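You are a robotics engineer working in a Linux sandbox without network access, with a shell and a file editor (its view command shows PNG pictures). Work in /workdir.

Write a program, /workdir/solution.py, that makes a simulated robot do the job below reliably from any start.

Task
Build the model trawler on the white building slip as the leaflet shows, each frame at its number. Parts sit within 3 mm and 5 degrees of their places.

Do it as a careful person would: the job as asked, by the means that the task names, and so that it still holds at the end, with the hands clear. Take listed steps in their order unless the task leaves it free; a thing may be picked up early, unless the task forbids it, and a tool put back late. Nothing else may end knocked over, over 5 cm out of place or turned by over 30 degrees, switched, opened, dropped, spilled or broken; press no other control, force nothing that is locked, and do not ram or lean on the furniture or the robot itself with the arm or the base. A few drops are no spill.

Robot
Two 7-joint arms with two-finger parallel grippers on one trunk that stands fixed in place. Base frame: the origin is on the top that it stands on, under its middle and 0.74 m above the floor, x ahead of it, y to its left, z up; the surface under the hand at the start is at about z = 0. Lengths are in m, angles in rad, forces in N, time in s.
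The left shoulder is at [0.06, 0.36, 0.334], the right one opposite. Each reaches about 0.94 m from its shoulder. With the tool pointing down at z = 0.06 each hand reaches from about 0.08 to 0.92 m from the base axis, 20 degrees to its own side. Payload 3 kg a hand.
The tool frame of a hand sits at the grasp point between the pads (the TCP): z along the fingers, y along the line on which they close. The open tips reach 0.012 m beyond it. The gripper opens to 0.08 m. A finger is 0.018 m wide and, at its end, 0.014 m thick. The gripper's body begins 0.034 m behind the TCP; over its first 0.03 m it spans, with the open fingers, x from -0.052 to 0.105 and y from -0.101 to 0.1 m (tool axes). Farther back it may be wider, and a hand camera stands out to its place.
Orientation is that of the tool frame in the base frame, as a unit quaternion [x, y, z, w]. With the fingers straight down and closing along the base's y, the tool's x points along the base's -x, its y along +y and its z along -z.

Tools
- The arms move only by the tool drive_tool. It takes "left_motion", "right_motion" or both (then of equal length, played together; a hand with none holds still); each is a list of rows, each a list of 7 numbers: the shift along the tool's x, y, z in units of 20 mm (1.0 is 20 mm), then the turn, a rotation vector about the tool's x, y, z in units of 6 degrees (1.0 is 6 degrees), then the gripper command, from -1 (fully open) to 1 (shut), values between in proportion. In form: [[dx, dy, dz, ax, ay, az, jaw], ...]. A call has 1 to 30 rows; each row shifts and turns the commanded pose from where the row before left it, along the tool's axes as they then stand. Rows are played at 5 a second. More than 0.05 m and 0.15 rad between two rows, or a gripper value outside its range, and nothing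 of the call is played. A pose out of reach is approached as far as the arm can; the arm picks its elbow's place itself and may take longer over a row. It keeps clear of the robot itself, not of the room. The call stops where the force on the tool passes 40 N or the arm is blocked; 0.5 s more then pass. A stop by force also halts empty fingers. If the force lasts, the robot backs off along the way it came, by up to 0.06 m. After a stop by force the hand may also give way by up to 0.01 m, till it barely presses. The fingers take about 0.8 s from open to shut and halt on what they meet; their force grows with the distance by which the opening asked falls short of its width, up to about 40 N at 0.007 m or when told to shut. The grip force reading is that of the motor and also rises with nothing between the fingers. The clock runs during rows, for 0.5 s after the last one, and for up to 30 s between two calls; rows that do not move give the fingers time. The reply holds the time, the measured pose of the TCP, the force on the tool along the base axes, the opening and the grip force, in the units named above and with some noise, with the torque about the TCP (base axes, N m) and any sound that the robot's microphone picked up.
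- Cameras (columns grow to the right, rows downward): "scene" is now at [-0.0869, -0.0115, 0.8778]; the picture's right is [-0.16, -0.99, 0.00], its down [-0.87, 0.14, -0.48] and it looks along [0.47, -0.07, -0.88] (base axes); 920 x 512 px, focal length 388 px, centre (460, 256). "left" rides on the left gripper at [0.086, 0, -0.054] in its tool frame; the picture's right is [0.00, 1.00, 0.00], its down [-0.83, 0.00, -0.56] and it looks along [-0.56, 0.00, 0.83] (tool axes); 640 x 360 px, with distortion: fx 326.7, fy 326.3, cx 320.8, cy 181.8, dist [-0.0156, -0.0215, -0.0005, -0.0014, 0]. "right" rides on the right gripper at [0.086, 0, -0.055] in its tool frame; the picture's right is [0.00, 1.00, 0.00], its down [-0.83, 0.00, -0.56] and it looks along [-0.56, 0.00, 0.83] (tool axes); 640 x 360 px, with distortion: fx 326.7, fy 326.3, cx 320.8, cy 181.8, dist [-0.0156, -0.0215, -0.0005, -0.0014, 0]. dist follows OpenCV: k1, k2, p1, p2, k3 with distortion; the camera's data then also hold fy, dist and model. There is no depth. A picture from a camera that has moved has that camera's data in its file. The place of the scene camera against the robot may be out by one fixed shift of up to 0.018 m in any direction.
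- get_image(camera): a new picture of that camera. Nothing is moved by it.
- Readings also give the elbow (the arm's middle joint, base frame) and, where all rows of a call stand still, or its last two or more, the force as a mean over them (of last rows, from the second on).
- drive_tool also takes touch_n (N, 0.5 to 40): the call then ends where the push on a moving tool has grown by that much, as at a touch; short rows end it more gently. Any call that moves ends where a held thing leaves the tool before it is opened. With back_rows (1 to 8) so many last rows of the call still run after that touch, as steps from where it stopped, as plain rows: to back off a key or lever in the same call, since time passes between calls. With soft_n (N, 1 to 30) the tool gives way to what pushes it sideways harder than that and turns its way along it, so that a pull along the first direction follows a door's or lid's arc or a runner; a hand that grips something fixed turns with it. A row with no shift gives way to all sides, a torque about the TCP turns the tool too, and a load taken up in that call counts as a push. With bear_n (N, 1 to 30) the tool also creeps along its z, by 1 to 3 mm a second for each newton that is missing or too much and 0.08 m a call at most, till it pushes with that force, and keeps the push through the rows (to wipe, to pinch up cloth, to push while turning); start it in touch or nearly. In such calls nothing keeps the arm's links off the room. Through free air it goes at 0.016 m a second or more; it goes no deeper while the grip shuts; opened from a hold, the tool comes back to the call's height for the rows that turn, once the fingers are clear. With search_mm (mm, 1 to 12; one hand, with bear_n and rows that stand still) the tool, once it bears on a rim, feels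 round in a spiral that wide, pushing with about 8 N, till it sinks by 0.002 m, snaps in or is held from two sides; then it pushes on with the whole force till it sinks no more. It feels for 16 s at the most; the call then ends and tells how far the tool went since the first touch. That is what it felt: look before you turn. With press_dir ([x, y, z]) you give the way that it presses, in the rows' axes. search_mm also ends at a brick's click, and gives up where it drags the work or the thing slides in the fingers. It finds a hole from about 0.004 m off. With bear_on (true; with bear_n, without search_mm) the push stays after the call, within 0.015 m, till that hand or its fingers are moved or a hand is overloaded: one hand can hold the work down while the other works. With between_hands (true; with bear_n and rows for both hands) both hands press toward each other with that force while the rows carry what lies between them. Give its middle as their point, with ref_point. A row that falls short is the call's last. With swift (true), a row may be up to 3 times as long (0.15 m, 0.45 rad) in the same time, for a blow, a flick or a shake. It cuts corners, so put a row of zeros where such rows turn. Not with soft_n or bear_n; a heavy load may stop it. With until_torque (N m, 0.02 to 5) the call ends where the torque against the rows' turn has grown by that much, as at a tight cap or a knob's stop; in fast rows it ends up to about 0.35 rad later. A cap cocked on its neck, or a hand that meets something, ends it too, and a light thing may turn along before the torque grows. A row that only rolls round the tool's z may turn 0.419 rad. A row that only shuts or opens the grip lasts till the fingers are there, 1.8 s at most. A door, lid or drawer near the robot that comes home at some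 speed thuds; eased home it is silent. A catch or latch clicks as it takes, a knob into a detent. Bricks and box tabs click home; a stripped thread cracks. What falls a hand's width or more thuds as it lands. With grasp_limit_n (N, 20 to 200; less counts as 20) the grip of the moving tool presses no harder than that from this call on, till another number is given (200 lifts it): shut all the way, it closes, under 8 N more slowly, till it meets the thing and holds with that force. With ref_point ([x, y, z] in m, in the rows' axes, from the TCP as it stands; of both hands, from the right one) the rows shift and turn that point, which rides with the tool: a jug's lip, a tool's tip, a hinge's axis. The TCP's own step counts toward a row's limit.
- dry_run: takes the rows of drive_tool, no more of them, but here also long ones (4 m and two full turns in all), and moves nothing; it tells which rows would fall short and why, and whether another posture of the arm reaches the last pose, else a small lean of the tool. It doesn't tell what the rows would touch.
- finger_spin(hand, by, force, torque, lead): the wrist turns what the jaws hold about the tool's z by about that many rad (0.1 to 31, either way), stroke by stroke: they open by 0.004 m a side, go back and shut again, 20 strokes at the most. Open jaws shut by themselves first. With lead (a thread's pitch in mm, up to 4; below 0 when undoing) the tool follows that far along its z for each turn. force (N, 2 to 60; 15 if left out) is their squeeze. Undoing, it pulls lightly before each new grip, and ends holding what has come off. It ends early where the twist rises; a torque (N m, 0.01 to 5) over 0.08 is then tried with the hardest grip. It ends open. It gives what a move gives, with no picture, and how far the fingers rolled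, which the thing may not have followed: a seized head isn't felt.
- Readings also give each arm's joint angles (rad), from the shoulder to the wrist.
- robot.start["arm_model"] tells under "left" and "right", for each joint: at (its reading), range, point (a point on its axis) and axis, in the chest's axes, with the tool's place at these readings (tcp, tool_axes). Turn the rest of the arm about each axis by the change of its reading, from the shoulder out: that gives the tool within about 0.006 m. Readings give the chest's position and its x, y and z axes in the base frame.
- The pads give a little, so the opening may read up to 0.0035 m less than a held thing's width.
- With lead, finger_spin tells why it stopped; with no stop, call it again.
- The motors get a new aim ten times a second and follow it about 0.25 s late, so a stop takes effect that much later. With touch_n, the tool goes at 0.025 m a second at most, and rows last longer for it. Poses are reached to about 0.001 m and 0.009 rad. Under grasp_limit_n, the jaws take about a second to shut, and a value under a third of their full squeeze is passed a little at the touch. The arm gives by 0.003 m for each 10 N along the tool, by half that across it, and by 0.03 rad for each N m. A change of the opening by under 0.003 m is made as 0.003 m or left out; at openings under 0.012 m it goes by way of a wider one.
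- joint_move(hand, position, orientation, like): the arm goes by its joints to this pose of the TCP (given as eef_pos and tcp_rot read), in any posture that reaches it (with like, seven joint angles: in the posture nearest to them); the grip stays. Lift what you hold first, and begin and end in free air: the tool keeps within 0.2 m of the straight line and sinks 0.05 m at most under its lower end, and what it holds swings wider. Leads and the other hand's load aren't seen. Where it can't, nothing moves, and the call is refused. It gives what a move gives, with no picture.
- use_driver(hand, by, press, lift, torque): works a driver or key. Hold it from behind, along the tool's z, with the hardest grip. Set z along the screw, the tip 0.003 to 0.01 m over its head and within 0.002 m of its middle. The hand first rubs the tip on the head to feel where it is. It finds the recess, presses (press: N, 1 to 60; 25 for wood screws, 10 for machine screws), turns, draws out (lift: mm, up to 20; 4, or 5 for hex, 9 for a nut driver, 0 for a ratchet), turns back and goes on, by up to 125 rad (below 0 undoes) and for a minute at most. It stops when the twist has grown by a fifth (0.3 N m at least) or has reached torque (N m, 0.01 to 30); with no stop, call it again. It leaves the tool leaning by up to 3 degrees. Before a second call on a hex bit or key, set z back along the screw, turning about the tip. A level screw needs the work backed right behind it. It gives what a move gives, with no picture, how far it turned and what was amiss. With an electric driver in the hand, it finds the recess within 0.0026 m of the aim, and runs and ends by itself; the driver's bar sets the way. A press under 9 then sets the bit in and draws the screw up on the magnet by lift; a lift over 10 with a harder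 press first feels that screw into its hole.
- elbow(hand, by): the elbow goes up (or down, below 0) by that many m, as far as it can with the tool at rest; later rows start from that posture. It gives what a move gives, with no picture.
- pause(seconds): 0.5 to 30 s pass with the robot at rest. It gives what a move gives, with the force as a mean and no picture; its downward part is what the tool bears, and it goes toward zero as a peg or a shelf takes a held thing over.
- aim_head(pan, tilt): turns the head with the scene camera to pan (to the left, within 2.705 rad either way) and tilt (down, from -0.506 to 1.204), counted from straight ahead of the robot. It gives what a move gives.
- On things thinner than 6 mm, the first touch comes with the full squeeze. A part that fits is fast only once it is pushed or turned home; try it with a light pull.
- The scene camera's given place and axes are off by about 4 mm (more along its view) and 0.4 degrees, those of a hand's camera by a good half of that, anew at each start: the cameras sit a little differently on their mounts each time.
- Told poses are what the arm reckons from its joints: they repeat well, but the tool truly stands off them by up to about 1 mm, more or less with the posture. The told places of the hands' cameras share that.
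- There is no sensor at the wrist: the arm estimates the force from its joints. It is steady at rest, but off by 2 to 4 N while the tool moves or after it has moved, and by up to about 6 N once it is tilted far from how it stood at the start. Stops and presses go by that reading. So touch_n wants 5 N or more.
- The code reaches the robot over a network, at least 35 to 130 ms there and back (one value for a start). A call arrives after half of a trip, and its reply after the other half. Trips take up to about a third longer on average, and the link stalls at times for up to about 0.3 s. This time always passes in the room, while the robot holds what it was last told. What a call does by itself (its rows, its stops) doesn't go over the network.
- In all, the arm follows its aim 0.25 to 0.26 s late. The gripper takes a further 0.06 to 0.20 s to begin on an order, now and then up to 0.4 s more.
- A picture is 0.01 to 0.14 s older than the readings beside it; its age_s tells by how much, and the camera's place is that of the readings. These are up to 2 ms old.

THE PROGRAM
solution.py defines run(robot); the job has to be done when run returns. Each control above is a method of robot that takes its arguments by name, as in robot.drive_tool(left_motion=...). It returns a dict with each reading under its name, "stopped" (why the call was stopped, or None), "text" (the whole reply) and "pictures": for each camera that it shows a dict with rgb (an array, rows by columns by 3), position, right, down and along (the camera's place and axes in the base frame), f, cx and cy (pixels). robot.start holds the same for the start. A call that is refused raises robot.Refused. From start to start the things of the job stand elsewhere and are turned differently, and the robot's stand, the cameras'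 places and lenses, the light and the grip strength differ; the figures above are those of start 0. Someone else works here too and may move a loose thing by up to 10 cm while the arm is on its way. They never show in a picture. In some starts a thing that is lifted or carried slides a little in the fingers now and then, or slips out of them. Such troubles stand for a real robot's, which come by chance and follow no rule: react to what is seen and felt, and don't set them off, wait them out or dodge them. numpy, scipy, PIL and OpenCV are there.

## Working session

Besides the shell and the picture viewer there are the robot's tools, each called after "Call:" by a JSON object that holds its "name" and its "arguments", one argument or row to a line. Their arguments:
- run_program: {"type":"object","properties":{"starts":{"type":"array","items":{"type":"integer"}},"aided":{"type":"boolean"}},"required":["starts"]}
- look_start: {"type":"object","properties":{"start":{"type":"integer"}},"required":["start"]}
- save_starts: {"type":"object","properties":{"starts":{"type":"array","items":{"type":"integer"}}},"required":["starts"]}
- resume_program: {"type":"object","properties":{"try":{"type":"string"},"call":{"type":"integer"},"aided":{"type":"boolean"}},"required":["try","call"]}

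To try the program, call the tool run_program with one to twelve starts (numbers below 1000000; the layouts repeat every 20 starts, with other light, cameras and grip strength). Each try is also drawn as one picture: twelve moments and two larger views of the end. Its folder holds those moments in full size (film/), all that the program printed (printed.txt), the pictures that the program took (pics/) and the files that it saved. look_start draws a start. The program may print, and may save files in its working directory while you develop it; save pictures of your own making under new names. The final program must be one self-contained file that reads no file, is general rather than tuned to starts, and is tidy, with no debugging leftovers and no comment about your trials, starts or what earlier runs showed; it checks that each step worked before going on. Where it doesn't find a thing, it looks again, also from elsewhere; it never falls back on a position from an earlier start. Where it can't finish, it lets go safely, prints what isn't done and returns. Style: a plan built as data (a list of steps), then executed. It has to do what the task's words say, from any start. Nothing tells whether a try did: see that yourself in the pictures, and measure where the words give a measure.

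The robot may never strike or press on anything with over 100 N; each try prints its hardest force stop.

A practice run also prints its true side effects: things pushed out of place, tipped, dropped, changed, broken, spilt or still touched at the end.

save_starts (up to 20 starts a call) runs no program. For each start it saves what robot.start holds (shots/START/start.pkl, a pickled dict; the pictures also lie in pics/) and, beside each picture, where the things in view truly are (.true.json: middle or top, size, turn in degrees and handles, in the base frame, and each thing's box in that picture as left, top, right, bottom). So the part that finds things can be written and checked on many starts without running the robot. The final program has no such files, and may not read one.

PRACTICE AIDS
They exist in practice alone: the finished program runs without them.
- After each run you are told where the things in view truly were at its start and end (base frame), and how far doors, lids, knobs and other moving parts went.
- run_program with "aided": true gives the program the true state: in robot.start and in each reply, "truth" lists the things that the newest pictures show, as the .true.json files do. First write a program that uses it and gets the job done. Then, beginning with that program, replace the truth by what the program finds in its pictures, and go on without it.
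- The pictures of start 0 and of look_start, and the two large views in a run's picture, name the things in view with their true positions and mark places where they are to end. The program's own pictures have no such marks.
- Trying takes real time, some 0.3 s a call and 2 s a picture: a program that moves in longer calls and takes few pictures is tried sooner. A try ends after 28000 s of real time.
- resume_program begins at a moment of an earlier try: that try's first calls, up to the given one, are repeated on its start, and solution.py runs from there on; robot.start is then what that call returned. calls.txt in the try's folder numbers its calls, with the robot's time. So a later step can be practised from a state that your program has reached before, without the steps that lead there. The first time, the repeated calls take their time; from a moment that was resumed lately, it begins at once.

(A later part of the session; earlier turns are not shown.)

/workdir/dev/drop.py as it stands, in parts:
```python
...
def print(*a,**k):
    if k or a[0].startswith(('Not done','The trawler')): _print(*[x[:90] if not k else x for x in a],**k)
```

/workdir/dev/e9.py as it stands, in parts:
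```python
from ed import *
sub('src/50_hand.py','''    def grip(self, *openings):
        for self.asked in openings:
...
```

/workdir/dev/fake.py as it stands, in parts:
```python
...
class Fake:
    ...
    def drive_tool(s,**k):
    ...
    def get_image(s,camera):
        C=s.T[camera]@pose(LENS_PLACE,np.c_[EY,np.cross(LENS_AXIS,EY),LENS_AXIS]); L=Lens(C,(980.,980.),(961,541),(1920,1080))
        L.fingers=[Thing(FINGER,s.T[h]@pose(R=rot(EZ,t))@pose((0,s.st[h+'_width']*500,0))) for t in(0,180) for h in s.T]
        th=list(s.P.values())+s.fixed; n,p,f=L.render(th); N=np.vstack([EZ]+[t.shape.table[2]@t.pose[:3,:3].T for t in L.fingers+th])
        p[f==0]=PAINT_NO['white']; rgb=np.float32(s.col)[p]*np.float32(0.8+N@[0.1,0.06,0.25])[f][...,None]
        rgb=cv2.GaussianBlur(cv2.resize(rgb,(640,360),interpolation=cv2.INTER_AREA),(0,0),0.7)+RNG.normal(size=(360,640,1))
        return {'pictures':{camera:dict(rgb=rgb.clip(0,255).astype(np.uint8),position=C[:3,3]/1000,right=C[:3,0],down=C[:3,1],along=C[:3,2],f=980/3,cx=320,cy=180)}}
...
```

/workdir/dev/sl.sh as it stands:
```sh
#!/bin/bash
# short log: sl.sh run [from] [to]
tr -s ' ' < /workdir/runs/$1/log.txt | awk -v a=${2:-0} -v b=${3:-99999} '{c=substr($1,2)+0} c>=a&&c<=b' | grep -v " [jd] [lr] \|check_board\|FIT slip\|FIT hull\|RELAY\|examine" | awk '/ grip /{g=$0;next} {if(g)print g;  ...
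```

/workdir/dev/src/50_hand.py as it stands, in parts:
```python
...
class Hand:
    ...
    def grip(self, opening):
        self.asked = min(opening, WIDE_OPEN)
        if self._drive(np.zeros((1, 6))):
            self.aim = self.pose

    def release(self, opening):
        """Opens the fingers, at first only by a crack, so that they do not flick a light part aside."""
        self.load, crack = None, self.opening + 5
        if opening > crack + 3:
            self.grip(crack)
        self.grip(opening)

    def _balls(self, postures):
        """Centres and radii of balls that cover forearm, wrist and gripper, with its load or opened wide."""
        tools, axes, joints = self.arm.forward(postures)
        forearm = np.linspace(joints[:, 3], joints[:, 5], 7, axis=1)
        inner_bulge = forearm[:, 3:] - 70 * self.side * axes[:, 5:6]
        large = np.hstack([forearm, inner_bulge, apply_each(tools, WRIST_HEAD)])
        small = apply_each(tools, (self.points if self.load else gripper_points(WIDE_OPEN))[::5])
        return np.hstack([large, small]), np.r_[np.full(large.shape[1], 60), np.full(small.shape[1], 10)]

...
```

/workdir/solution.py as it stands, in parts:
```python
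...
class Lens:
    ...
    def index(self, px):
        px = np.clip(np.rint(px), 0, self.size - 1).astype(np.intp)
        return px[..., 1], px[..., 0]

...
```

```bash
cd /workdir/dev && cat x10.py; cat mkres.py; cat build.sh; ./sl.sh 045_start619 367 510 220 | cut -c1-200
```

```text
def run(robot):
    rig=Rig.__new__(Rig); rig.robot=robot
    def tr():
        a=robot.get_image(camera='right'); print([(t['name'],t['centre'],t.get('tilt')) for t in a['truth'] if 'mast' in t['name'] or 'keel' in t['name']])
    tr()
    for w in (13,49):
        robot.drive_tool(right_motion=[[0,0,0,0,0,0,1-w/40]])
    tr()
"""mkres.py run snap|sCALL [steps] [extra.py]: solution.py that goes on from that picture (or state file)"""
import sys,pickle,glob,base64,os,zlib
run,n=sys.argv[1:3]; steps=int(sys.argv[3]) if len(sys.argv)>3 else 99
if n[0]=='s': call=int(n[1:]); site=pickle.load(open(f'/workdir/runs/{run}/state_{call:03d}.pk','rb'))
else:
    a=pickle.load(open(glob.glob(f'/workdir/runs/{run}/{int(n):03d}_*.pkl')[0],'rb')); site,call=a['site'],a['call']-1
st=pickle.load(open(f"/workdir/shots/{int(run.split('start')[1])%20}/start.pkl",'rb'))
blob=base64.b64encode(zlib.compress(pickle.dumps((site,{k:st[k] for k in('arm_model','chest position','chest axes')}))))
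open('/tmp/res.py','w').write(f'''
import base64,zlib
BLOB={blob!r}
def run(robot):
    d,st=_pk.loads(zlib.decompress(base64.b64decode({blob!r})))
    for k,v in st.items(): robot.start.setdefault(k,v)
    _D['calls']={call}
    site=Site(robot); _restore(site,d); site.in_doubt=True
    plan=[s for s in make_plan(site)[2:] if not (s.arguments and s.arguments[0].placed)]
    plan.sort(key=lambda s:(s.stage,bool(s.arguments) and s.arguments[0].sure))
    left=carry_out(site,plan[:{steps}])+carry_out(site,[Step(0,"take the hands away",clear_hands)])
    print([s.title for s in left])
'''+(open(sys.argv[4]).read() if len(sys.argv)>4 else ''))
os.system('/workdir/dev/build.sh /tmp/res.py'); print('resume',run,'call',call)
os.system(f"grep -m1 -A1 '^ *{call}[ :.]' /workdir/runs/{run}/calls.txt | cut -c1-100")
#!/bin/bash
# build.sh [final]
cd /workdir/dev
if [ "$1" = final ]; then cat src/*.py > ../solution.py; else (cat src/*.py debug.py; echo '_hook()'; [ -n "$1" ] && cat $1) > ../solution.py; fi
python3 -c "compile(open('/workdir/solution.py').read(),'s','exec')"; wc -l ../solution.py
#367 t580 SNAP 64 left seat TRUE fore deck d[0.6 -0.6 0.4] yaw -90.0 tilt 0 
#367 t580 FIT fore deck s0.75 m0.96 n553 d [-0.16 -0.21 -0.27 -0.06 0.02 0.06] [356.3 -194.5 95.5] yaw 0.1 tilt 0.1
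#367 t580 IS_SEATED True
#367 t580 === STEP wheelhouse
#367 t580 PLAN wheelhouse [404.2 -488.6 27.1] yaw 102.5 tilt 0.0 right at [0. 0. 14.] x [0.98 -0. 0.17] z [0.17 0. -0.98] w 40 cost 0.40 open 66.0
#372 t590 grip (np.float64(66.0),) 65.7 0.0 F [-2.9 -0.6 -0.5]
#373 t590 SNAP 65 right reach_for TRUE wheelhouse d[0.8 0.6 0.1] yaw 103.0 tilt 0 
#373 t590 FIT wheelhouse s0.58 m0.79 n198 d [0.16 0.41 -0.21 0.02 0.01 -0.28] [404.4 -488.2 28.7] yaw -0.3 tilt 0.0
#374 t593 dT r [404.4 -488.2 40.9] err [0.2 0.1 0.1] [-0. 0.1 0.2] F [-0.9 -0.1 2.1] w65.7 
#385 t606 grip (np.float64(27.5),) 39.1 28.3 F [-0.8 -1.3 0.]
#386 t609 PLAN_PUT 80.0
#388 t612 SNAP 66 right seat TRUE wheelhouse d[0.1 1. -2.2] yaw -90.0 tilt 0 
#388 t612 LOAD 1 s0.56 m0.71 n263 merit 0.47 off 1.4 d [-0. 0.09 -0.93] [-0.02 -1.15 0.]
#388 t612 LOAD 1 s0.64 m0.73 n252 merit 0.55 off 2.7 d [-0.24 0.8 -2.03] [-0.01 -1.15 0.02]
#388 t612 SITS_AS_GRIPPED True
#388 t612 FIT aft deck s0.71 m0.92 n331 d [1.55 -0.12 0.05 -0. 0.03 -0.14] [356.3 -101.9 25.9] yaw -90.3 tilt 0.1
#389 t614 dT r [356.3 -52.4 147.1] err [0.3 0.2 0.6] [0. 0.1 0.3] F [-1. -1.2 2.1] w39.1 
#390 t616 dT r [356.3 -52.3 133.6] err [0.5 0.3 4.1] [0. 0.1 0.3] F [0.3 -1. 2.7] w39.1 ght hand): the force on the tool changed by as muc
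#390 t616 INSERT True
#390 t616 >> let_go
#393 t619 grip (np.float64(80.0),) 80.2 0.0 F [-0.6 0.6 3.]
#395 t621 SNAP 67 right seat TRUE wheelhouse d[-4.6 1.4 0.3] yaw -90.0 tilt 3 
#395 t621 FIT aft deck s0.63 m0.56 n349 d [1.38 -1.37 0.02 0.03 0.03 0.07] [355.2 -101.7 25.9] yaw -90.0 tilt 0.1
#395 t621 FIT wheelhouse s0.57 m0.74 n212 d [-2.46 1.1 -0.08 1.49 -2.41 -0.58] [352.9 -51.1 122.7] yaw -0.6 tilt 2.8
#395 t621 IS_SEATED False
#397 t623 SNAP 68 right confirm TRUE wheelhouse d[-3.3 1.2 0.2] yaw -90.0 tilt 3 
#399 t626 SNAP 69 right confirm TRUE wheelhouse d[-3.3 1.2 0.2] yaw -90.0 tilt 3 
#399 t626 FIT aft deck s0.80 m0.82 n787 d [0.33 -0.06 -0.06 0.01 -0.02 -0.03] [356.7 -101.3 25.7] yaw -90.2 tilt 2.7
#399 t626 FIT wheelhouse s0.66 m0.82 n362 d [0.21 0.34 0.75 1.61 0.15 -0.33] [352.5 -51.4 123.2] yaw -0.3 tilt 1.6
#399 t626 IS_SEATED True
#399 t626 === STEP mast
#401 t628 SNAP 70 right view_upright TRUE mast d[0.3 1.1 0.4] yaw -90.0 tilt 0 
#403 t631 SNAP 71 right view_upright TRUE mast d[0.3 1.1 0.4] yaw -90.0 tilt 0 
#405 t634 SNAP 72 right view_upright TRUE mast d[0.3 1.1 0.4] yaw -90.0 tilt 0 
#405 t634 >> right_hull
#411 t644 grip (np.float64(64.0),) 64.2 0.1 F [-0.3 -0.4 0.6]
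#412 t647 dT l [351.8 -51.4 134.7] err [-0.1 0. 0.] [-0.1 0.2 -0.] F [0.2 -0.2 1.3] w64.2 
#430 t671 grip (80.0,) 79.8 0.0 F [-0.8 2.5 -1.1]
#431 t671 SNAP 73 left view_upright TRUE mast d[0.3 1.1 0.4] yaw -90.0 tilt 0 
#433 t674 SNAP 74 left view_upright TRUE mast d[0.3 1.1 0.4] yaw -90.0 tilt 0 
#435 t677 SNAP 75 left view_upright TRUE mast d[0.3 1.1 0.4] yaw -90.0 tilt 0 
#435 t677 PLAN mast [486.6 -425.9 71.9] yaw -64.7 tilt 0.0 right at [0. 0. 8.] x [-0.49 -0.85 0.17] z [-0.09 -0.15 -0.98] w 9 cost 1.60 open 35.0
#441 t692 grip (np.float64(35.0),) 35.0 0.0 F [-0.7 0.4 3.3]
#442 t692 SNAP 76 right reach_for TRUE mast d[0.3 1.1 0.4] yaw -90.0 tilt 0 
#442 t692 FIT mast s0.55 m0.92 n133 d [-0.36 0.64 0. 0.01 0.05 -0.02] [486.4 -425.5 54.7] yaw -0.0 tilt 0.0
#443 t696 dT r [486.3 -425.3 79.9] err [-0.1 -0. 0.2] [-0.1 -0.4 -0.1] F [-2.8 -0.7 2.5] w35.0 
#453 t707 grip (0,) 8.0 22.8 F [-2.6 -1.4 2.2]
#454 t710 PLAN_PUT 49.0
#456 t712 SNAP 77 right seat TRUE mast d[0. 0.7 0.7] yaw 5.0 tilt 1 
#456 t712 LOAD 1 s0.67 m0.92 n114 merit 0.64 off 0.6 d [-0.49 -0.03 0.17] [0.12 0.15 0.02]
#456 t712 LOAD 1 s0.67 m0.92 n112 merit 0.64 off 0.6 d [-0.49 -0.11 0.26] [0.11 0.11 0.02]
#456 t712 SITS_AS_GRIPPED True
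#456 t712 FIT fore deck s0.79 m0.88 n277 d [0.09 0.04 0.03 -0. -0.01 -0.03] [356.4 -100.8 26.] yaw -90.2 tilt 0.5
#457 t714 dT r [355.1 -214.2 180.2] err [-0.1 -0.1 -0.3] [-0. 0.2 -0.2] F [-1.4 0.7 2.3] w8.0 
#458 t716 dT r [355.3 -214.2 157.7] err [0.1 -0.1 1.] [-0. 0.2 -0.2] F [-1.7 -0.2 3.4] w8.0 ght hand): the force on the tool changed by as muc
#458 t716 INSERT True
#458 t716 >> let_go
#461 t719 grip (np.float64(49.0),) 48.6 0.1 F [-1.9 -0.8 2.3]
#463 t721 SNAP 78 right seat TRUE mast d[-0.1 0.3 0.2] yaw 5.0 tilt 0 
#463 t721 FIT fore deck s0.76 m0.86 n320 d [0.4 -0.11 -0.03 0. -0.02 0.02] [356.3 -100.9 25.7] yaw -90.2 tilt 0.4
#463 t721 FIT mast s0.62 m0.95 n145 d [0.19 0.26 0.26 0.37 -0.13 0.14] [355.4 -214.2 133.7] yaw 0.1 tilt 0.4
#463 t721 IS_SEATED True
#463 t721 === STEP inspect_boat
#465 t724 grip (80.0,) 79.8 0.1 F [-1. -1.1 0.5]
#466 t724 SNAP 79 right view_upright 
#468 t727 SNAP 80 right view_upright 
#470 t730 SNAP 81 right view_upright 
#470 t730 >> right_hull
#476 t742 grip (np.float64(64.0),) 63.8 0.0 F [-0.1 1.1 1.6]
#477 t745 dT l [355.5 -51.4 134.9] err [0.9 0.1 0.2] [-0.2 -0.1 0.1] F [-0.5 -0.5 2.2] w63.8 
#495 t770 grip (80.0,) 80.2 0.1 F [-0.7 -0.6 -0.7]
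#496 t770 SNAP 82 left view_upright 
#498 t772 SNAP 83 left view_upright 
#500 t775 SNAP 84 left view_upright 
#500 t775 FIT aft deck s0.70 m0.89 n965 d [0.04 0.01 -0.04 -0.01 -0.01 -0.05] [356.2 -99.9 25.8] yaw -90.1 tilt 0.4
#500 t775 FIT wheelhouse s0.64 m0.78 n518 d [-0.53 -0.35 0.65 1.74 2.07 -0.39] [355.1 -50.8 123.3] yaw -0.4 tilt 2.7
#500 t775 IS_SEATED True
#500 t775 FIT fore deck s0.77 m0.94 n881 d [0.37 -0.28 -0.09 0.01 0.03 0.09] [355.9 -100.2 25.7] yaw -90.0 tilt 0.4
#500 t775 FIT mast s0.74 m0.96 n197 d [3.5 1.1 -0.59 -1.61 5.51 0.13] [358.6 -212.7 132.8] yaw 0.1 tilt 5.7
#500 t775 IS_SEATED False
#502 t780 SNAP 85 left confirm 
#504 t783 SNAP 86 left confirm 
#504 t783 FIT fore deck s0.78 m0.93 n708 d [0.05 -0.2 -0.05 0. -0. 0.12] [356. -100.3 25.7] yaw -89.9 tilt 0.6
#504 t783 FIT mast s0.69 m0.97 n238 d [3.13 1.27 0.16 -1.82 5.81 -0.09] [358.2 -212.5 133.6] yaw -0.2 tilt 6.1
#504 t783 IS_SEATED False
#504 t783 !!TROUBLE the mast does not sit in its place
#504 t783 === STEP inspect_boat
#504 t783 === STEP mast
```

```bash
cd /workdir/dev && cat > x11.py <<'EOF'

def run(robot):
    def tr(l):
        a=robot.get_image(camera='right'); print(l,[(t['name'],t['centre'],t.get('tilt')) for t in a['truth'] if 'mast' in t['name'] or 'keel' in t['name']])
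    tr('before')
    for w in (12.7,49):
        r=robot.drive_tool(right_motion=[[0,0,0,0,0,0,1-w/40]]); tr((w,r['right_width']))
    robot.drive_tool(right_motion=[[0,0,-0.2,0,0,0,1-49/40]]*3); tr('lifted')
EOF
./build.sh x11.py; sed -n '376,384p' ../runs/045_start616/calls.txt | cut -c1-250
```

```text
2463 ../solution.py
376 606.9 s get_image
377 609.2 s drive_tool
378 611.4 s drive_tool
379 612.3 s drive_tool
380 613.2 s drive_tool
381 614.4 s drive_tool
382 616.2 s drive_tool
383 616.2 s get_image
384 617.7 s drive_tool
```

Call:
{"name": "resume_program", "arguments": {
  "try": "045_start616",
  "call": 379,
  "aided": true
}}

```text
start 616: the program ran to its end; ended at 616 s after 7 calls; force stops 0; side effects: none; picture: runs/046_start616/film.png
truly, at the start (base frame, m): plywood keel middle [0.269, 0.033, 0.044], turned -90.0 degrees; hull frame middle [0.357, 0.31, 0.042], turned 0.0 degrees; hull frame middle [0.297, -0.23, 0.038], turned 0.0 degrees; hull frame middle [0.477, 0.31, 0.036], turned 0.0 degrees; hull frame middle [0.417, -0.23, 0.036], turned 0.0 degrees; hull frame middle [0.297, 0.31, 0.036], turned 0.0 degrees; hull frame middle [0.357, -0.23, 0.036], turned 0.0 degrees; hull frame middle [0.417, 0.31, 0.037], turned 0.0 degrees; brown stringer middle [0.217, 0.175, 0.02], turned -90.0 degrees; brown stringer middle [0.217, -0.095, 0.02], turned -90.0 degrees; aft deck middle [0.475, 0.14, 0.031], turned -90.0 degrees; fore deck middle [0.475, -0.059, 0.02], turned -90.0 degrees; trawler wheelhouse middle [0.536, -0.282, 0.029], turned -114.0 degrees; trawler mast middle [0.487, -0.275, 0.055], turned -90.0 degrees; leaflet middle [0.642, 0.04, 0.133], turned -90.0 degrees; building slip middle [0.357,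 0.05, 0.023], turned -90.0 degrees
truly, at the end (base frame, m): plywood keel middle [0.359, 0.032, 0.06], turned -90.0 degrees; hull frame middle [0.359, 0.16, 0.068], turned 91.0 degrees; hull frame middle [0.359, 0.12, 0.064], turned 90.0 degrees; hull frame middle [0.359, 0.08, 0.062], turned -90.0 degrees; hull frame middle [0.359, 0.04, 0.062], turned -90.0 degrees; hull frame middle [0.359, 0.0, 0.062], turned -90.0 degrees; aft deck middle [0.362, 0.117, 0.107], turned -90.0 degrees; fore deck middle [0.361, -0.045, 0.095], turned -90.0 degrees; trawler wheelhouse middle [0.362, 0.099, 0.123], turned -90.0 degrees; trawler mast middle [0.366, -0.064, 0.134], turned 157.0 degrees; building slip middle [0.357, 0.05, 0.023], turned -90.0 degrees; trawler kit board middle [0.357, 0.04, 0.025], turned -90.0 degrees; leaflet middle [0.642, 0.04, 0.133], turned -90.0 degrees
before [('plywood keel', [0.357, 0.032, 0.059], 0), ('trawler mast', [0.357, -0.064, 0.134], 0)]
(12.7, 0.0128) [('plywood keel', [0.358, 0.032, 0.059], 3), ('trawler mast', [0.36, -0.064, 0.134], 1)]
(49, 0.0486) [('plywood keel', [0.359, 0.032, 0.06], 3), ('trawler mast', [0.366, -0.064, 0.134], 7)]
lifted [('plywood keel', [0.359, 0.032, 0.06], 3), ('trawler mast', [0.366, -0.064, 0.134], 7)]
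```

```bash
cd /workdir/dev && cat > x11.py <<'EOF'

def run(robot):
    def tr(l):
        a=robot.get_image(camera='right'); print(l,[(t['name'],t['centre'],t.get('tilt')) for t in a['truth'] if 'mast' in t['name'] or 'keel' in t['name']])
    tr('before')
    for w in (7,10.2,14,49):
        r=robot.drive_tool(right_motion=[[0,0,0,0,0,0,1-w/40]]); tr((w,r['right_width'],r['right_grip_force'],r['time_s']))
EOF
./build.sh x11.py
```

```text
2462 ../solution.py
```

Call:
{"name": "resume_program", "arguments": {
  "try": "045_start616",
  "call": 379,
  "aided": true
}}

```text
start 616: the program ran to its end; ended at 617 s after 9 calls; force stops 0; side effects: none; picture: runs/047_start616/film.png
truly, at the start (base frame, m): plywood keel middle [0.269, 0.033, 0.044], turned -90.0 degrees; hull frame middle [0.357, 0.31, 0.042], turned 0.0 degrees; hull frame middle [0.297, -0.23, 0.038], turned 0.0 degrees; hull frame middle [0.477, 0.31, 0.036], turned 0.0 degrees; hull frame middle [0.417, -0.23, 0.036], turned 0.0 degrees; hull frame middle [0.297, 0.31, 0.036], turned 0.0 degrees; hull frame middle [0.357, -0.23, 0.036], turned 0.0 degrees; hull frame middle [0.417, 0.31, 0.037], turned 0.0 degrees; brown stringer middle [0.217, 0.175, 0.02], turned -90.0 degrees; brown stringer middle [0.217, -0.095, 0.02], turned -90.0 degrees; aft deck middle [0.475, 0.14, 0.031], turned -90.0 degrees; fore deck middle [0.475, -0.059, 0.02], turned -90.0 degrees; trawler wheelhouse middle [0.536, -0.282, 0.029], turned -114.0 degrees; trawler mast middle [0.487, -0.275, 0.055], turned -90.0 degrees; leaflet middle [0.642, 0.04, 0.133], turned -90.0 degrees; building slip middle [0.357, 0.05, 0.023], turned -90.0 degrees
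truly, at the end (base frame, m): plywood keel middle [0.357, 0.032, 0.06], turned -90.0 degrees; hull frame middle [0.357, 0.16, 0.068], turned 91.0 degrees; hull frame middle [0.357, 0.12, 0.064], turned 90.0 degrees; hull frame middle [0.357, 0.08, 0.062], turned -90.0 degrees; hull frame middle [0.357, 0.04, 0.062], turned -90.0 degrees; aft deck middle [0.358, 0.117, 0.107], turned -90.0 degrees; fore deck middle [0.357, -0.045, 0.096], turned -90.0 degrees; trawler wheelhouse middle [0.358, 0.099, 0.123], turned -90.0 degrees; trawler mast middle [0.357, -0.064, 0.134], turned 157.0 degrees; building slip middle [0.357, 0.05, 0.023], turned -90.0 degrees; trawler kit board middle [0.357, 0.04, 0.025], turned -90.0 degrees; leaflet middle [0.642, 0.04, 0.133], turned -90.0 degrees
before [('plywood keel', [0.357, 0.032, 0.059], 0), ('trawler mast', [0.357, -0.064, 0.134], 0)]
(7, 0.0077, 22.7, 613.1) [('plywood keel', [0.357, 0.032, 0.059], 0), ('trawler mast', [0.358, -0.064, 0.134], 0)]
(10.2, 0.0109, 0.0, 614.4) [('plywood keel', [0.358, 0.032, 0.059], 1), ('trawler mast', [0.358, -0.063, 0.134], 1)]
(14, 0.0134, 0.0, 615.4) [('plywood keel', [0.357, 0.032, 0.06], 1), ('trawler mast', [0.358, -0.064, 0.134], 1)]
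(49, 0.0496, 0.1, 616.6) [('plywood keel', [0.357, 0.032, 0.06], 0), ('trawler mast', [0.357, -0.064, 0.134], 0)]
```

```bash
cd /workdir/dev && sed -i 's/(7,10.2,14,49)/(10.9,14.5,49)/' x11.py && ./build.sh x11.py
```

```text
2462 ../solution.py
```

Call:
{"name": "resume_program", "arguments": {
  "try": "045_start616",
  "call": 379,
  "aided": true
}}

```text
start 616: the program ran to its end; ended at 616 s after 7 calls; force stops 0; side effects: none; picture: runs/048_start616/film.png
truly, at the start (base frame, m): plywood keel middle [0.269, 0.033, 0.044], turned -90.0 degrees; hull frame middle [0.357, 0.31, 0.042], turned 0.0 degrees; hull frame middle [0.297, -0.23, 0.038], turned 0.0 degrees; hull frame middle [0.477, 0.31, 0.036], turned 0.0 degrees; hull frame middle [0.417, -0.23, 0.036], turned 0.0 degrees; hull frame middle [0.297, 0.31, 0.036], turned 0.0 degrees; hull frame middle [0.357, -0.23, 0.036], turned 0.0 degrees; hull frame middle [0.417, 0.31, 0.037], turned 0.0 degrees; brown stringer middle [0.217, 0.175, 0.02], turned -90.0 degrees; brown stringer middle [0.217, -0.095, 0.02], turned -90.0 degrees; aft deck middle [0.475, 0.14, 0.031], turned -90.0 degrees; fore deck middle [0.475, -0.059, 0.02], turned -90.0 degrees; trawler wheelhouse middle [0.536, -0.282, 0.029], turned -114.0 degrees; trawler mast middle [0.487, -0.275, 0.055], turned -90.0 degrees; leaflet middle [0.642, 0.04, 0.133], turned -90.0 degrees; building slip middle [0.357, 0.05, 0.023], turned -90.0 degrees
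truly, at the end (base frame, m): plywood keel middle [0.357, 0.032, 0.06], turned -90.0 degrees; hull frame middle [0.357, 0.16, 0.068], turned 91.0 degrees; hull frame middle [0.357, 0.12, 0.064], turned 90.0 degrees; hull frame middle [0.357, 0.08, 0.062], turned -90.0 degrees; hull frame middle [0.357, 0.04, 0.062], turned -90.0 degrees; aft deck middle [0.358, 0.117, 0.107], turned -90.0 degrees; fore deck middle [0.358, -0.045, 0.096], turned -90.0 degrees; trawler wheelhouse middle [0.358, 0.099, 0.123], turned -90.0 degrees; trawler mast middle [0.358, -0.064, 0.134], turned 158.0 degrees; building slip middle [0.357, 0.05, 0.023], turned -90.0 degrees; trawler kit board middle [0.357, 0.04, 0.025], turned -90.0 degrees; leaflet middle [0.642, 0.04, 0.133], turned -90.0 degrees
before [('plywood keel', [0.357, 0.032, 0.059], 0), ('trawler mast', [0.357, -0.064, 0.134], 0)]
(10.9, 0.0109, 0.0, 613.6) [('plywood keel', [0.357, 0.032, 0.06], 0), ('trawler mast', [0.358, -0.064, 0.134], 0)]
(14.5, 0.0147, 0.0, 614.9) [('plywood keel', [0.357, 0.032, 0.06], 0), ('trawler mast', [0.358, -0.064, 0.134], 0)]
(49, 0.0486, 0.0, 616.1) [('plywood keel', [0.357, 0.032, 0.06], 0), ('trawler mast', [0.358, -0.064, 0.134], 0)]
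```

```bash
cd /workdir/dev && sed -i "s/(10.9,14.5,49)/(42.3,45.5,80)/; s/'mast' in/'wheel' in/" x11.py && ./build.sh x11.py;  tr -s ' ' < ../runs/045_start619/log.txt | awk '{c=substr($1,2)+0} c>=390&&c<=394' | cut -c1-200
```

```text
2462 ../solution.py
#390 t616 dT r [356.3 -52.3 133.6] err [0.5 0.3 4.1] [0. 0.1 0.3] F [ 0.3 -1. 2.7] w39.1 ght hand): the force on the tool changed by as muc
#390 t616 INSERT True
#390 t616 >> let_go
#391 t616 d r [356.7 -52. 137. ] err [0.2 0.1 0.6] [ 0.1 -0.1 -0.3] F [ 0.2 -1. 4.9] w39.1 
#392 t618 grip (44.1,) 44.1 0.1 F [-0.6 0.6 3. ]
#393 t619 grip (np.float64(80.0),) 80.2 0.0 F [-0.6 0.6 3. ]
#394 t621 d r [356.7 -52. 172. ] err [-0.9 -0.3 -0.2] [ 0.1 -0.1 -0.3] F [-0.7 -0.4 -0.1] w80.2 
```

Call:
{"name": "resume_program", "arguments": {
  "try": "045_start619",
  "call": 391,
  "aided": true
}}

```text
start 619: the program ran to its end; ended at 620 s after 7 calls; force stops 0; side effects: none; picture: runs/049_start619/film.png
truly, at the start (base frame, m): plywood keel middle [0.269, -0.117, 0.044], turned -90.0 degrees; hull frame middle [0.357, 0.16, 0.042], turned 0.0 degrees; hull frame middle [0.297, -0.38, 0.038], turned 0.0 degrees; hull frame middle [0.477, 0.16, 0.036], turned 0.0 degrees; hull frame middle [0.417, -0.38, 0.036], turned 0.0 degrees; hull frame middle [0.297, 0.16, 0.036], turned 0.0 degrees; hull frame middle [0.357, -0.38, 0.036], turned 0.0 degrees; hull frame middle [0.417, 0.16, 0.037], turned 0.0 degrees; brown stringer middle [0.217, 0.025, 0.02], turned -90.0 degrees; brown stringer middle [0.217, -0.245, 0.02], turned -90.0 degrees; aft deck middle [0.475, -0.01, 0.031], turned -90.0 degrees; fore deck middle [0.475, -0.209, 0.02], turned -90.0 degrees; trawler wheelhouse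 middle [0.405, -0.488, 0.029], turned 103.0 degrees; trawler mast middle [0.487, -0.425, 0.055], turned -90.0 degrees; leaflet middle [0.645, -0.146, 0.133], turned -89.0 degrees; building slip middle [0.357, -0.1, 0.023], turned -90.0 degrees
truly, at the end (base frame, m): plywood keel middle [0.356, -0.118, 0.06], turned -90.0 degrees; hull frame middle [0.356, -0.11, 0.062], turned -90.0 degrees; brown stringer middle [0.375, -0.09, 0.082], turned -90.0 degrees; brown stringer middle [0.334, -0.091, 0.08], turned -90.0 degrees; aft deck middle [0.353, -0.034, 0.107], turned -90.0 degrees; fore deck middle [0.354, -0.195, 0.095], turned -90.0 degrees; trawler wheelhouse middle [0.353, -0.051, 0.123], turned -90.0 degrees; trawler mast middle [0.487, -0.425, 0.055], turned -90.0 degrees; building slip middle [0.357, -0.1, 0.023], turned -90.0 degrees; trawler kit board middle [0.357, -0.11, 0.025], turned -90.0 degrees; leaflet middle [0.645, -0.146, 0.133], turned -89.0 degrees
before [('plywood keel', [0.357, -0.118, 0.059], 0), ('trawler wheelhouse', [0.357, -0.051, 0.123], 0)]
(42.3, 0.0422, 0.0, 617.8) [('plywood keel', [0.356, -0.118, 0.06], 1), ('trawler wheelhouse', [0.355, -0.051, 0.123], 1)]
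(45.5, 0.0452, 0.1, 619.1) [('plywood keel', [0.356, -0.118, 0.06], 2), ('trawler wheelhouse', [0.354, -0.051, 0.123], 2)]
(80, 0.0802, 0.1, 620.3) [('plywood keel', [0.356, -0.118, 0.06], 2), ('trawler wheelhouse', [0.353, -0.051, 0.123], 2)]
```

```bash
cd /workdir/dev && cp -r src src_old8 && python3 - <<'EOF'
p='src/50_hand.py'; s=open(p).read()
old=s[s.index('    def release(self, opening):'):s.index('    def _balls')]
new='''    def release(self, opening):
        """Opens the fingers, at first in small steps, so that they do not flick a light part aside."""
        self.load = None
        for crack in (self.opening + 3.2, self.opening + 6.8):
            if opening > crack + 3:
                self.grip(crack)
        self.grip(opening)

'''
open(p,'w').write(s.replace(old,new))
EOF
./build.sh final; cd ..; awk 'length>120{print FILENAME": "FNR": "length}' solution.py; python3 -m pyflakes solution.py 2>&1 | head; python3 - <<'EOF'
import ast,re,collections
s=open('/workdir/solution.py').read(); t=ast.parse(s)
names=set()
for n in ast.walk(t):
    if isinstance(n,(ast.FunctionDef,ast.ClassDef)): names.add(n.name)
    if isinstance(n,ast.Name) and isinstance(n.ctx,ast.Store): names.add(n.id)
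    if isinstance(n,ast.Attribute) and isinstance(n.ctx,ast.Store): names.add(n.attr)
    if isinstance(n,ast.arg): names.add(n.arg)
    if isinstance(n,ast.alias): names.add(n.asname or n.name)
print([n for n in names if len(re.findall(r'\b'+n+r'\b',s))<2])
for f in ast.walk(t):
    if isinstance(f,ast.FunctionDef):
        st={n.id for n in ast.walk(f) if isinstance(n,ast.Name) and isinstance(n.ctx,ast.Store)}|{a.arg for a in f.args.args}
        ld={n.id for n in ast.walk(f) if isinstance(n,ast.Name) and isinstance(n.ctx,ast.Load)}
        if st-ld-{'_','self'}: print(f.name,st-ld-{'_','self'})
EOF
grep -n -i "open(\|pickle\|truth\|trial\|debug\|start[0-9]\|TODO" solution.py; grep -n "print(" solution.py; grep -n "PUT_SPARES" solution.py
```

```text
2378 ../solution.py
python3.13: No module named pyflakes
[]
2367:            print(f"{step.title}: {trouble}")
2378:    print("Not done: " + "; ".join(step.title for step in undone) if undone else "The trawler is built.")
1759:PUT_SPARES = ((40, 6, 0), (24, 3, 0), (16, 2, 0), (12, 1, 0.3), (9, 0, 0.6), (3.5, -1, 1.5))
1841:    costs, openings = access(site, part, site.hull @ part.seat, ways, PUT_SPARES)
2275:    costs, openings = access(site, handle, handle.pose, grasps, PUT_SPARES[1:3])
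```

```bash
cd /workdir/dev && cat src/75_choice.py
```

```text
# --------------------------------------------------------- choosing a grasp

# How much wider than the part the fingers open, the margin that they then keep from things, and the cost of that.
PICK_SPARES = ((26, 3, 0), (18, 2, 0.3), (12, 1, 0.6), (8, 0, 0.9), (4, -1, 3))
PUT_SPARES = ((40, 6, 0), (24, 3, 0), (16, 2, 0), (12, 1, 0.3), (9, 0, 0.6), (3.5, -1, 1.5))


def finger_room(relief, way, width, spares, slack=0):
    """The cost of tightness along a way of tool poses, and the widest opening for which the gripper has room there."""
    body = np.vstack(apply_each(way, BODY_POINTS))
    if way[0, 2, 2] < 0 and relief.room(body, 2) >= 3:
        for spare, margin, cost in spares:
            opening = min(width + spare, WIDE_OPEN)
            if relief.room(apply_each(way, finger_points(opening)), margin).min() > 0.5 - slack:
                return cost + 0.6 * (relief.room(body, 12) < 8) + 0.8 * (relief.room(body, 6) < 3), opening
    return np.inf, 0


def lead_in(tool, by=25):
    """The pose from which the fingers come down to a grasp, along their pads."""
    return shifted(tool, by * unit(EZ - tool[2, 1] * tool[:3, 1]))


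def clears_part(part, grasp, opening):
    """Whether the gripper gets to the grasp, and shuts there, without meeting the part elsewhere."""
    tool, skin = part.pose @ grasp.approach, part.shape.skin
    way = [tool, lead_in(tool, 12)] + [shifted(lead_in(tool), rise * EZ) for rise in (0, 15, 35)]
    return (room_by_gripper(apply(inv(grasp.tool), skin), grasp.width + 2) > 0
            and all(room_by_gripper(apply(inv(T) @ part.pose, skin), min(opening, WIDE_OPEN)) > 1 for T in way))


def hold_room(relief, part, grasp):
    """Like finger_room for a fallen part, under which the fingers may reach; the relief is that of all else."""
    tool, slack = part.pose @ grasp.approach, 1.5 * grasp.grounded
    if relief.room(apply(tool, finger_points(grasp.width + 2)), -1) < -slack:
        return np.inf, 0
    spares = (spare for spare in PICK_SPARES if clears_part(part, grasp, grasp.width + spare[0]))
    return finger_room(relief, np.array([tool, lead_in(tool)]), grasp.width, spares, slack)


def rise_over(relief, tools, points):
    """How far the points (tool axes) have to rise from each tool pose to be free to travel."""
    return np.maximum(HEADROOM + 2 - relief.room(apply_each(tools, points), 12), 20)


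def hovering(site, tool, points, least=0.0):
    """The tool pose raised till the points (tool axes) are free to travel."""
    return shifted(tool, max(rise_over(site.airspace(), tool[None], points)[0], least) * EZ)


def reach_cost(hand, relief, tools, starts, wanted):
    """The arm's strain at each wanted tool pose and at the pose from which it goes there."""
    costs = np.full(len(tools), np.inf)
    if wanted.any():
        first, strain = hand.arm.solve(starts[wanted])
        second, more = hand.arm.solve(tools[wanted], first)
        for postures in (first, second):
            reached, _, joints = hand.arm.forward(postures)
            strain[relief.room_for_arm(reached, joints).min(0) < 5] = np.inf
        costs[wanted] = strain + more
    return costs


def access(site, part, at, grasps, spares):
    """The cost of each grasp for each hand with the part at that pose, and the openings that have room there."""
    relief, others, air = site.relief(part, extra=[Thing(part.shape, at)]), site.relief(part), site.airspace(part)
    tools = at @ np.reshape([grasp.approach for grasp in grasps], (-1, 4, 4))
    rooms = [finger_room(relief, tool[None], grasp.width, spares) if grasp.askew is None
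             else hold_room(others, part, grasp) for grasp, tool in zip(grasps, tools)]
    costs, openings = np.reshape(rooms, (-1, 2)).T
    rises = np.maximum(rise_over(air, tools, finger_points(30)), rise_over(air, at[None], part.shape.outline))
    starts = shifted(tools, rises[:, None] * EZ)
    return costs + [reach_cost(hand, relief, tools, starts, np.isfinite(costs)) for hand in site.hands], openings


def pick_costs(site, part, grasps):
    """The cost of picking the part up by hand and grasp, and the openings; a grasp costs more each time it is tried."""
    costs, openings = access(site, part, part.pose, grasps, PICK_SPARES)
    costs += [grasp.cost + 0.7 * sum((np.abs(grasp.approach - T) < (0.3, 0.3, 0.3, 10)).all() for T in part.tried)
              for grasp in grasps]
    return costs + [[0.4 * hand.at_home] for hand in site.hands], openings


def put_costs(site, part, grasps):
    """The cost of seating the part by hand, way round and grasp, and the openings for letting go."""
    ways = [replace(grasp, tool=pose(R=rot(EZ, angle)) @ grasp.tool) for angle in part.twins for grasp in grasps]
    costs, openings = access(site, part, site.hull @ part.seat, ways, PUT_SPARES)
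    if part.onto:   # held across the hull, a part that slides in the fingers cannot tip it
        costs += [0.8 * abs(way.tool[0, 1]) for way in ways]
    return costs.reshape(2, len(part.twins), -1), openings.reshape(len(part.twins), -1)


def is_covered(site, part):
    """Whether another part reaches over this one, so that it would be lifted along."""
    own, others = (Relief(things).grown[0] for things in ([part], set(site.things(part)) & set(site.parts)))
    return cv2.erode(np.uint8((own > 0) & (others > own + 2)), np.ones((3, 3))).any()


def plan_pick(site, part):
    """Hand, grasp and opening for picking the part up: to seat it, else to hand it over, else to lay it elsewhere."""
    if is_covered(site, part):
        return None
    costs, openings = pick_costs(site, part, part.grasps)
    for h, i in cheapest(costs + put_costs(site, part, part.grasps)[0].min(1)):
        return site.hands[h], part.grasps[i], openings[i]
    for grasps in (part.grasps + holds(part), holds(part, SKEWS)):
        costs, openings = pick_costs(site, part, grasps)
        for h, i, *_ in plan_handovers(site, part, grasps, costs) or cheapest(costs):
            return site.hands[h], grasps[i], openings[i]
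    return None


def can_sweep(relief, points, shifts, margin, least_room):
    """Whether the points have room all the way to each of a row of shifts."""
    return np.minimum.accumulate(relief.room(points + shifts[:, None], margin)) > least_room


def open_holds(site, part):
    """The gripper's points at the plainest holds that a hand could take if the part lay free."""
    grasps = [g for g in holds(part, depths=DEPTHS[:1], tilts=(0, 12, 25, 40)) if clears_part(part, g, g.width + 12)]
    tools = part.pose @ np.reshape([grasp.tool for grasp in grasps], (-1, 4, 4))
    strain = np.min([reach_cost(hand, site.relief(), tools, tools, tools[:, 2, 2] < 0) for hand in site.hands], 0)
    return [np.vstack([apply(tool, BODY_POINTS) - 4.5 * EZ, apply(tool, finger_points(grasp.width + 8)[::2])])
            for grasp, tool in itertools.compress(zip(grasps, tools), strain < np.inf)]


def push_lines(site, part):
    """Rows of shifts along which the part can slide, about square to its sides, with how much each would free it."""
    relief, grippers = site.relief(part), open_holds(site, part)
    skin, rim = apply(part.pose, part.shape.skin), apply(part.pose, part.shape.outline[::2])
    loose = skin[relief.room(skin[:, None], -1) > -2]
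    axes = [unit(axis * (1, 1, 0)) for axis in part.pose[:3, :3].T if abs(axis[2]) < 0.8]
    for axis, sign, turn in itertools.product(axes, (1, -1), either_way(0, 3, 8, 16, 30)):
        shifts = np.arange(0, 121, 2.5)[:, None] * (rot(EZ, turn) @ axis) * sign
        lengths, moved = np.linalg.norm(shifts, axis=1), rim + shifts[:, None]
        choices = (lengths > 3) * sum(relief.room(points + shifts[:, None], margin) > -1.5
                                      for points in grippers for margin in (0, 4))
        crowding = sum((relief.heights(moved, margin) > rim[:, 2].min() + 5).mean(1) for margin in (5, 15, 30))
        overhang = (relief.heights(moved) < BOARD_TOP / 2).mean(1)
        costs = 8 / (4 + choices) + crowding + overhang + lengths / (400 - 7 * abs(turn))
        possible = (lengths > 3) & can_sweep(relief, loose, shifts, -1, -2.5)
        yield shifts, (costs[0] - gaussian_filter1d(costs, 1.5)) * possible


def behind(relief, part, shifts):
    """Tool poses from which the shut fingers push the part low down, towards its balance."""
    own, gripper, way = Relief([part]), gripper_points(0), unit(shifts[-1])
    balance, skin = apply(part.pose, part.shape.balance), apply(part.pose, part.shape.skin)
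    lane = skin[np.abs((skin - balance) @ np.cross(way, EZ)) < 10]
    rear = lane[lane @ way < (lane @ way).min() + 6]
    start = (balance + ((rear[0] - balance) @ way - 70) * way) * (1, 1, 0) + rear[:, 2].min() * EZ
    for yaw, pitch in itertools.product(range(0, 360, 15), (0, 20, 35, -15)):
        points = gripper @ tool_down(yaw, pitch).T
        place = start - points[:, 2].min() * EZ
        place += shifts[max(can_sweep(own, place + points[::2], shifts, 2, -0.1).sum() - 1, 0)]
        rise = max(-relief.room(place + points, 2), 0)
        if rise < np.ptp(rear[:, 2]) - 2:
            yield pose(place + (rise + 0.7) * EZ, tool_down(yaw, pitch))


def plan_push(site, part):
    """Hand, tool pose and shift for pushing the part to where it lies freer."""
    relief, gripper, options = site.relief(part), gripper_points(0), []
    for shifts, gains in push_lines(site, part):
        for tool in behind(relief, part, shifts) if gains.max() > 0.1 else []:
            within_reach = gains * can_sweep(relief, apply(tool, gripper), shifts, 2, 0)
            if within_reach.max() > 0.1:
                edgeways = 1 - np.abs(unit(shifts[-1]) @ tool[:3, :2]).max()
                options.append((edgeways - within_reach.max(), tool, shifts[within_reach.argmax()]))
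    if options:
        costs, tools, shifts = map(np.array, zip(*options))
        starts = shifted(tools, rise_over(site.airspace(), tools, gripper)[:, None] * EZ)
        for h, i in cheapest(costs + [reach_cost(hand, relief, tools, starts, costs < np.inf) for hand in site.hands]):
            return site.hands[h], tools[i], shifts[i]
    raise Blocked(f"no hand can get at the {part.name}")


def plan_put(site, hand):
    """Settles which way round the held part goes in; returns the opening for letting go, or None if it cannot."""
    part = hand.load
    costs, openings = put_costs(site, part, [Grasp(inv(hand.held), hand.width, 0)])
    for twin, _ in cheapest(costs[site.hands.index(hand)]):
        hand.hold(part, hand.held @ pose(R=rot(EZ, -part.twins[twin])), hand.width)
        return openings[twin, 0]
    return None


MEETING = np.array([380.0, 0, 270])
STAND_OFF = pose((0, 0, -65))   # from where a hand reaches for a part that the other one holds
RELAY_SPARE = 20.0


def room_between(holds, grasps):
    """How far two grippers on one part stay apart, for each hold of the giver and each grasp of the taker."""
    def one_way(these, those):
        clouds = np.array([apply(g.tool, gripper_points(g.width + RELAY_SPARE)) for g in those], np.float32)
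        return np.array([room_by_gripper(apply(inv(g.tool), clouds), g.width) for g in these])

    return np.minimum(one_way(holds, grasps), one_way(grasps, holds).T)


def plan_meeting(site, giver, hold, grasp):
    """The pose of the part at which the two hands meet most easily, and the strain there."""
    relief = site.airspace()
    mine, yours = hold.tool[:3, 2], grasp.tool[:3, 2]
    across = turn_onto(unit(yours - mine), giver.side * EY)
    R = np.array([rot(EZ, yaw) @ rot(EX, bank) @ rot(EY, roll) @ across
                  for yaw in (0, -30, 30) for bank in (0, -15, 15) for roll in range(0, 360, 20)])
    places = poses(MEETING - R @ (hold.tool + grasp.tool)[:3, 3] / 2, R)
    costs = np.where((R @ (mine + yours))[:, 2] < 0.1, 0, np.inf)
    for hand, tools in ((giver, places @ hold.tool), (giver.other, places @ grasp.tool)):
        costs += reach_cost(hand, relief, tools, tools @ STAND_OFF, np.isfinite(costs))
    return places[costs.argmin()], costs.min()


def plan_handovers(site, part, holds, hold_costs):
    """Handovers, the best first: the numbers of the giver and of its hold, the taker's grasp and the part's pose."""
    grasp_costs = put_costs(site, part, part.grasps)[0].min(1) + [grasp.cost for grasp in part.grasps]
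    rows, columns = ([i for i, in cheapest(costs.min(0), 80)] for costs in (hold_costs, grasp_costs))
    if not rows or not columns:
        return []
    room = room_between([holds[i] for i in rows], [part.grasps[j] for j in columns])
    crowding = np.where(room > 3, 12 / np.maximum(room, 3), np.inf)
    costs, options = hold_costs[:, rows, None] + grasp_costs[::-1, None, columns] + crowding, []
    for h, i, j in cheapest(costs, 16):
        grasp = part.grasps[columns[j]]
        place, strain = plan_meeting(site, site.hands[h], holds[rows[i]], grasp)
        options.append((costs[h, i, j] + strain, (h, rows[i], grasp, place)))
    return [plan for cost, plan in sorted(options, key=lambda option: option[0]) if cost < np.inf]


def plan_rest(site, hand):
    """The tool pose at which the held part rests on a free spot of the board, or as close over it as can be."""
    part, relief = hand.load, site.relief()
    spots = apply(site.board.pose, list(itertools.product(range(-330, 331, 30), range(-150, 151, 30), [0])))
    steady = min((rest[2] for rest in part.rests), key=lambda v: round(hand.held[2, :3] @ v, 1) - 0.5 * v[2])
    levels = [turn_onto(part.pose[:3, :3] @ steady, EZ) @ hand.pose[:3, :3], DOWN]
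    tools = np.concatenate([poses(spots, rot(EZ, yaw) @ level) for level in levels for yaw in range(0, 360, 45)])
    outline = apply(hand.held, part.shape.outline[::2])
    tools[:, 2, 3] -= relief.room(apply_each(tools, np.vstack([outline, gripper_points(hand.width + 16)])), 4)
    load = apply_each(tools, outline)
    costs = (load[..., 2].min(1) - BOARD_TOP) / 3 + np.repeat((0, 2), len(tools) // 2)
    costs += np.maximum(-hand.side * tools[:, 1, 3], 0) / 150
    costs += sum(1.0 * (relief.heights(load, margin).max(1) > BOARD_TOP + 2) for margin in (5, 12, 20, 30, 45, 65))
    costs[relief.heights(load).min(1) < BOARD_TOP / 2] = np.inf
    starts = shifted(tools, rise_over(site.airspace(), tools, hand.points)[:, None] * EZ)
    for i in cheapest(costs + reach_cost(hand, relief, tools, starts, np.isfinite(costs))):
        return tools[i]
    raise Trouble(f"there is no free spot for the {part.name}")
```

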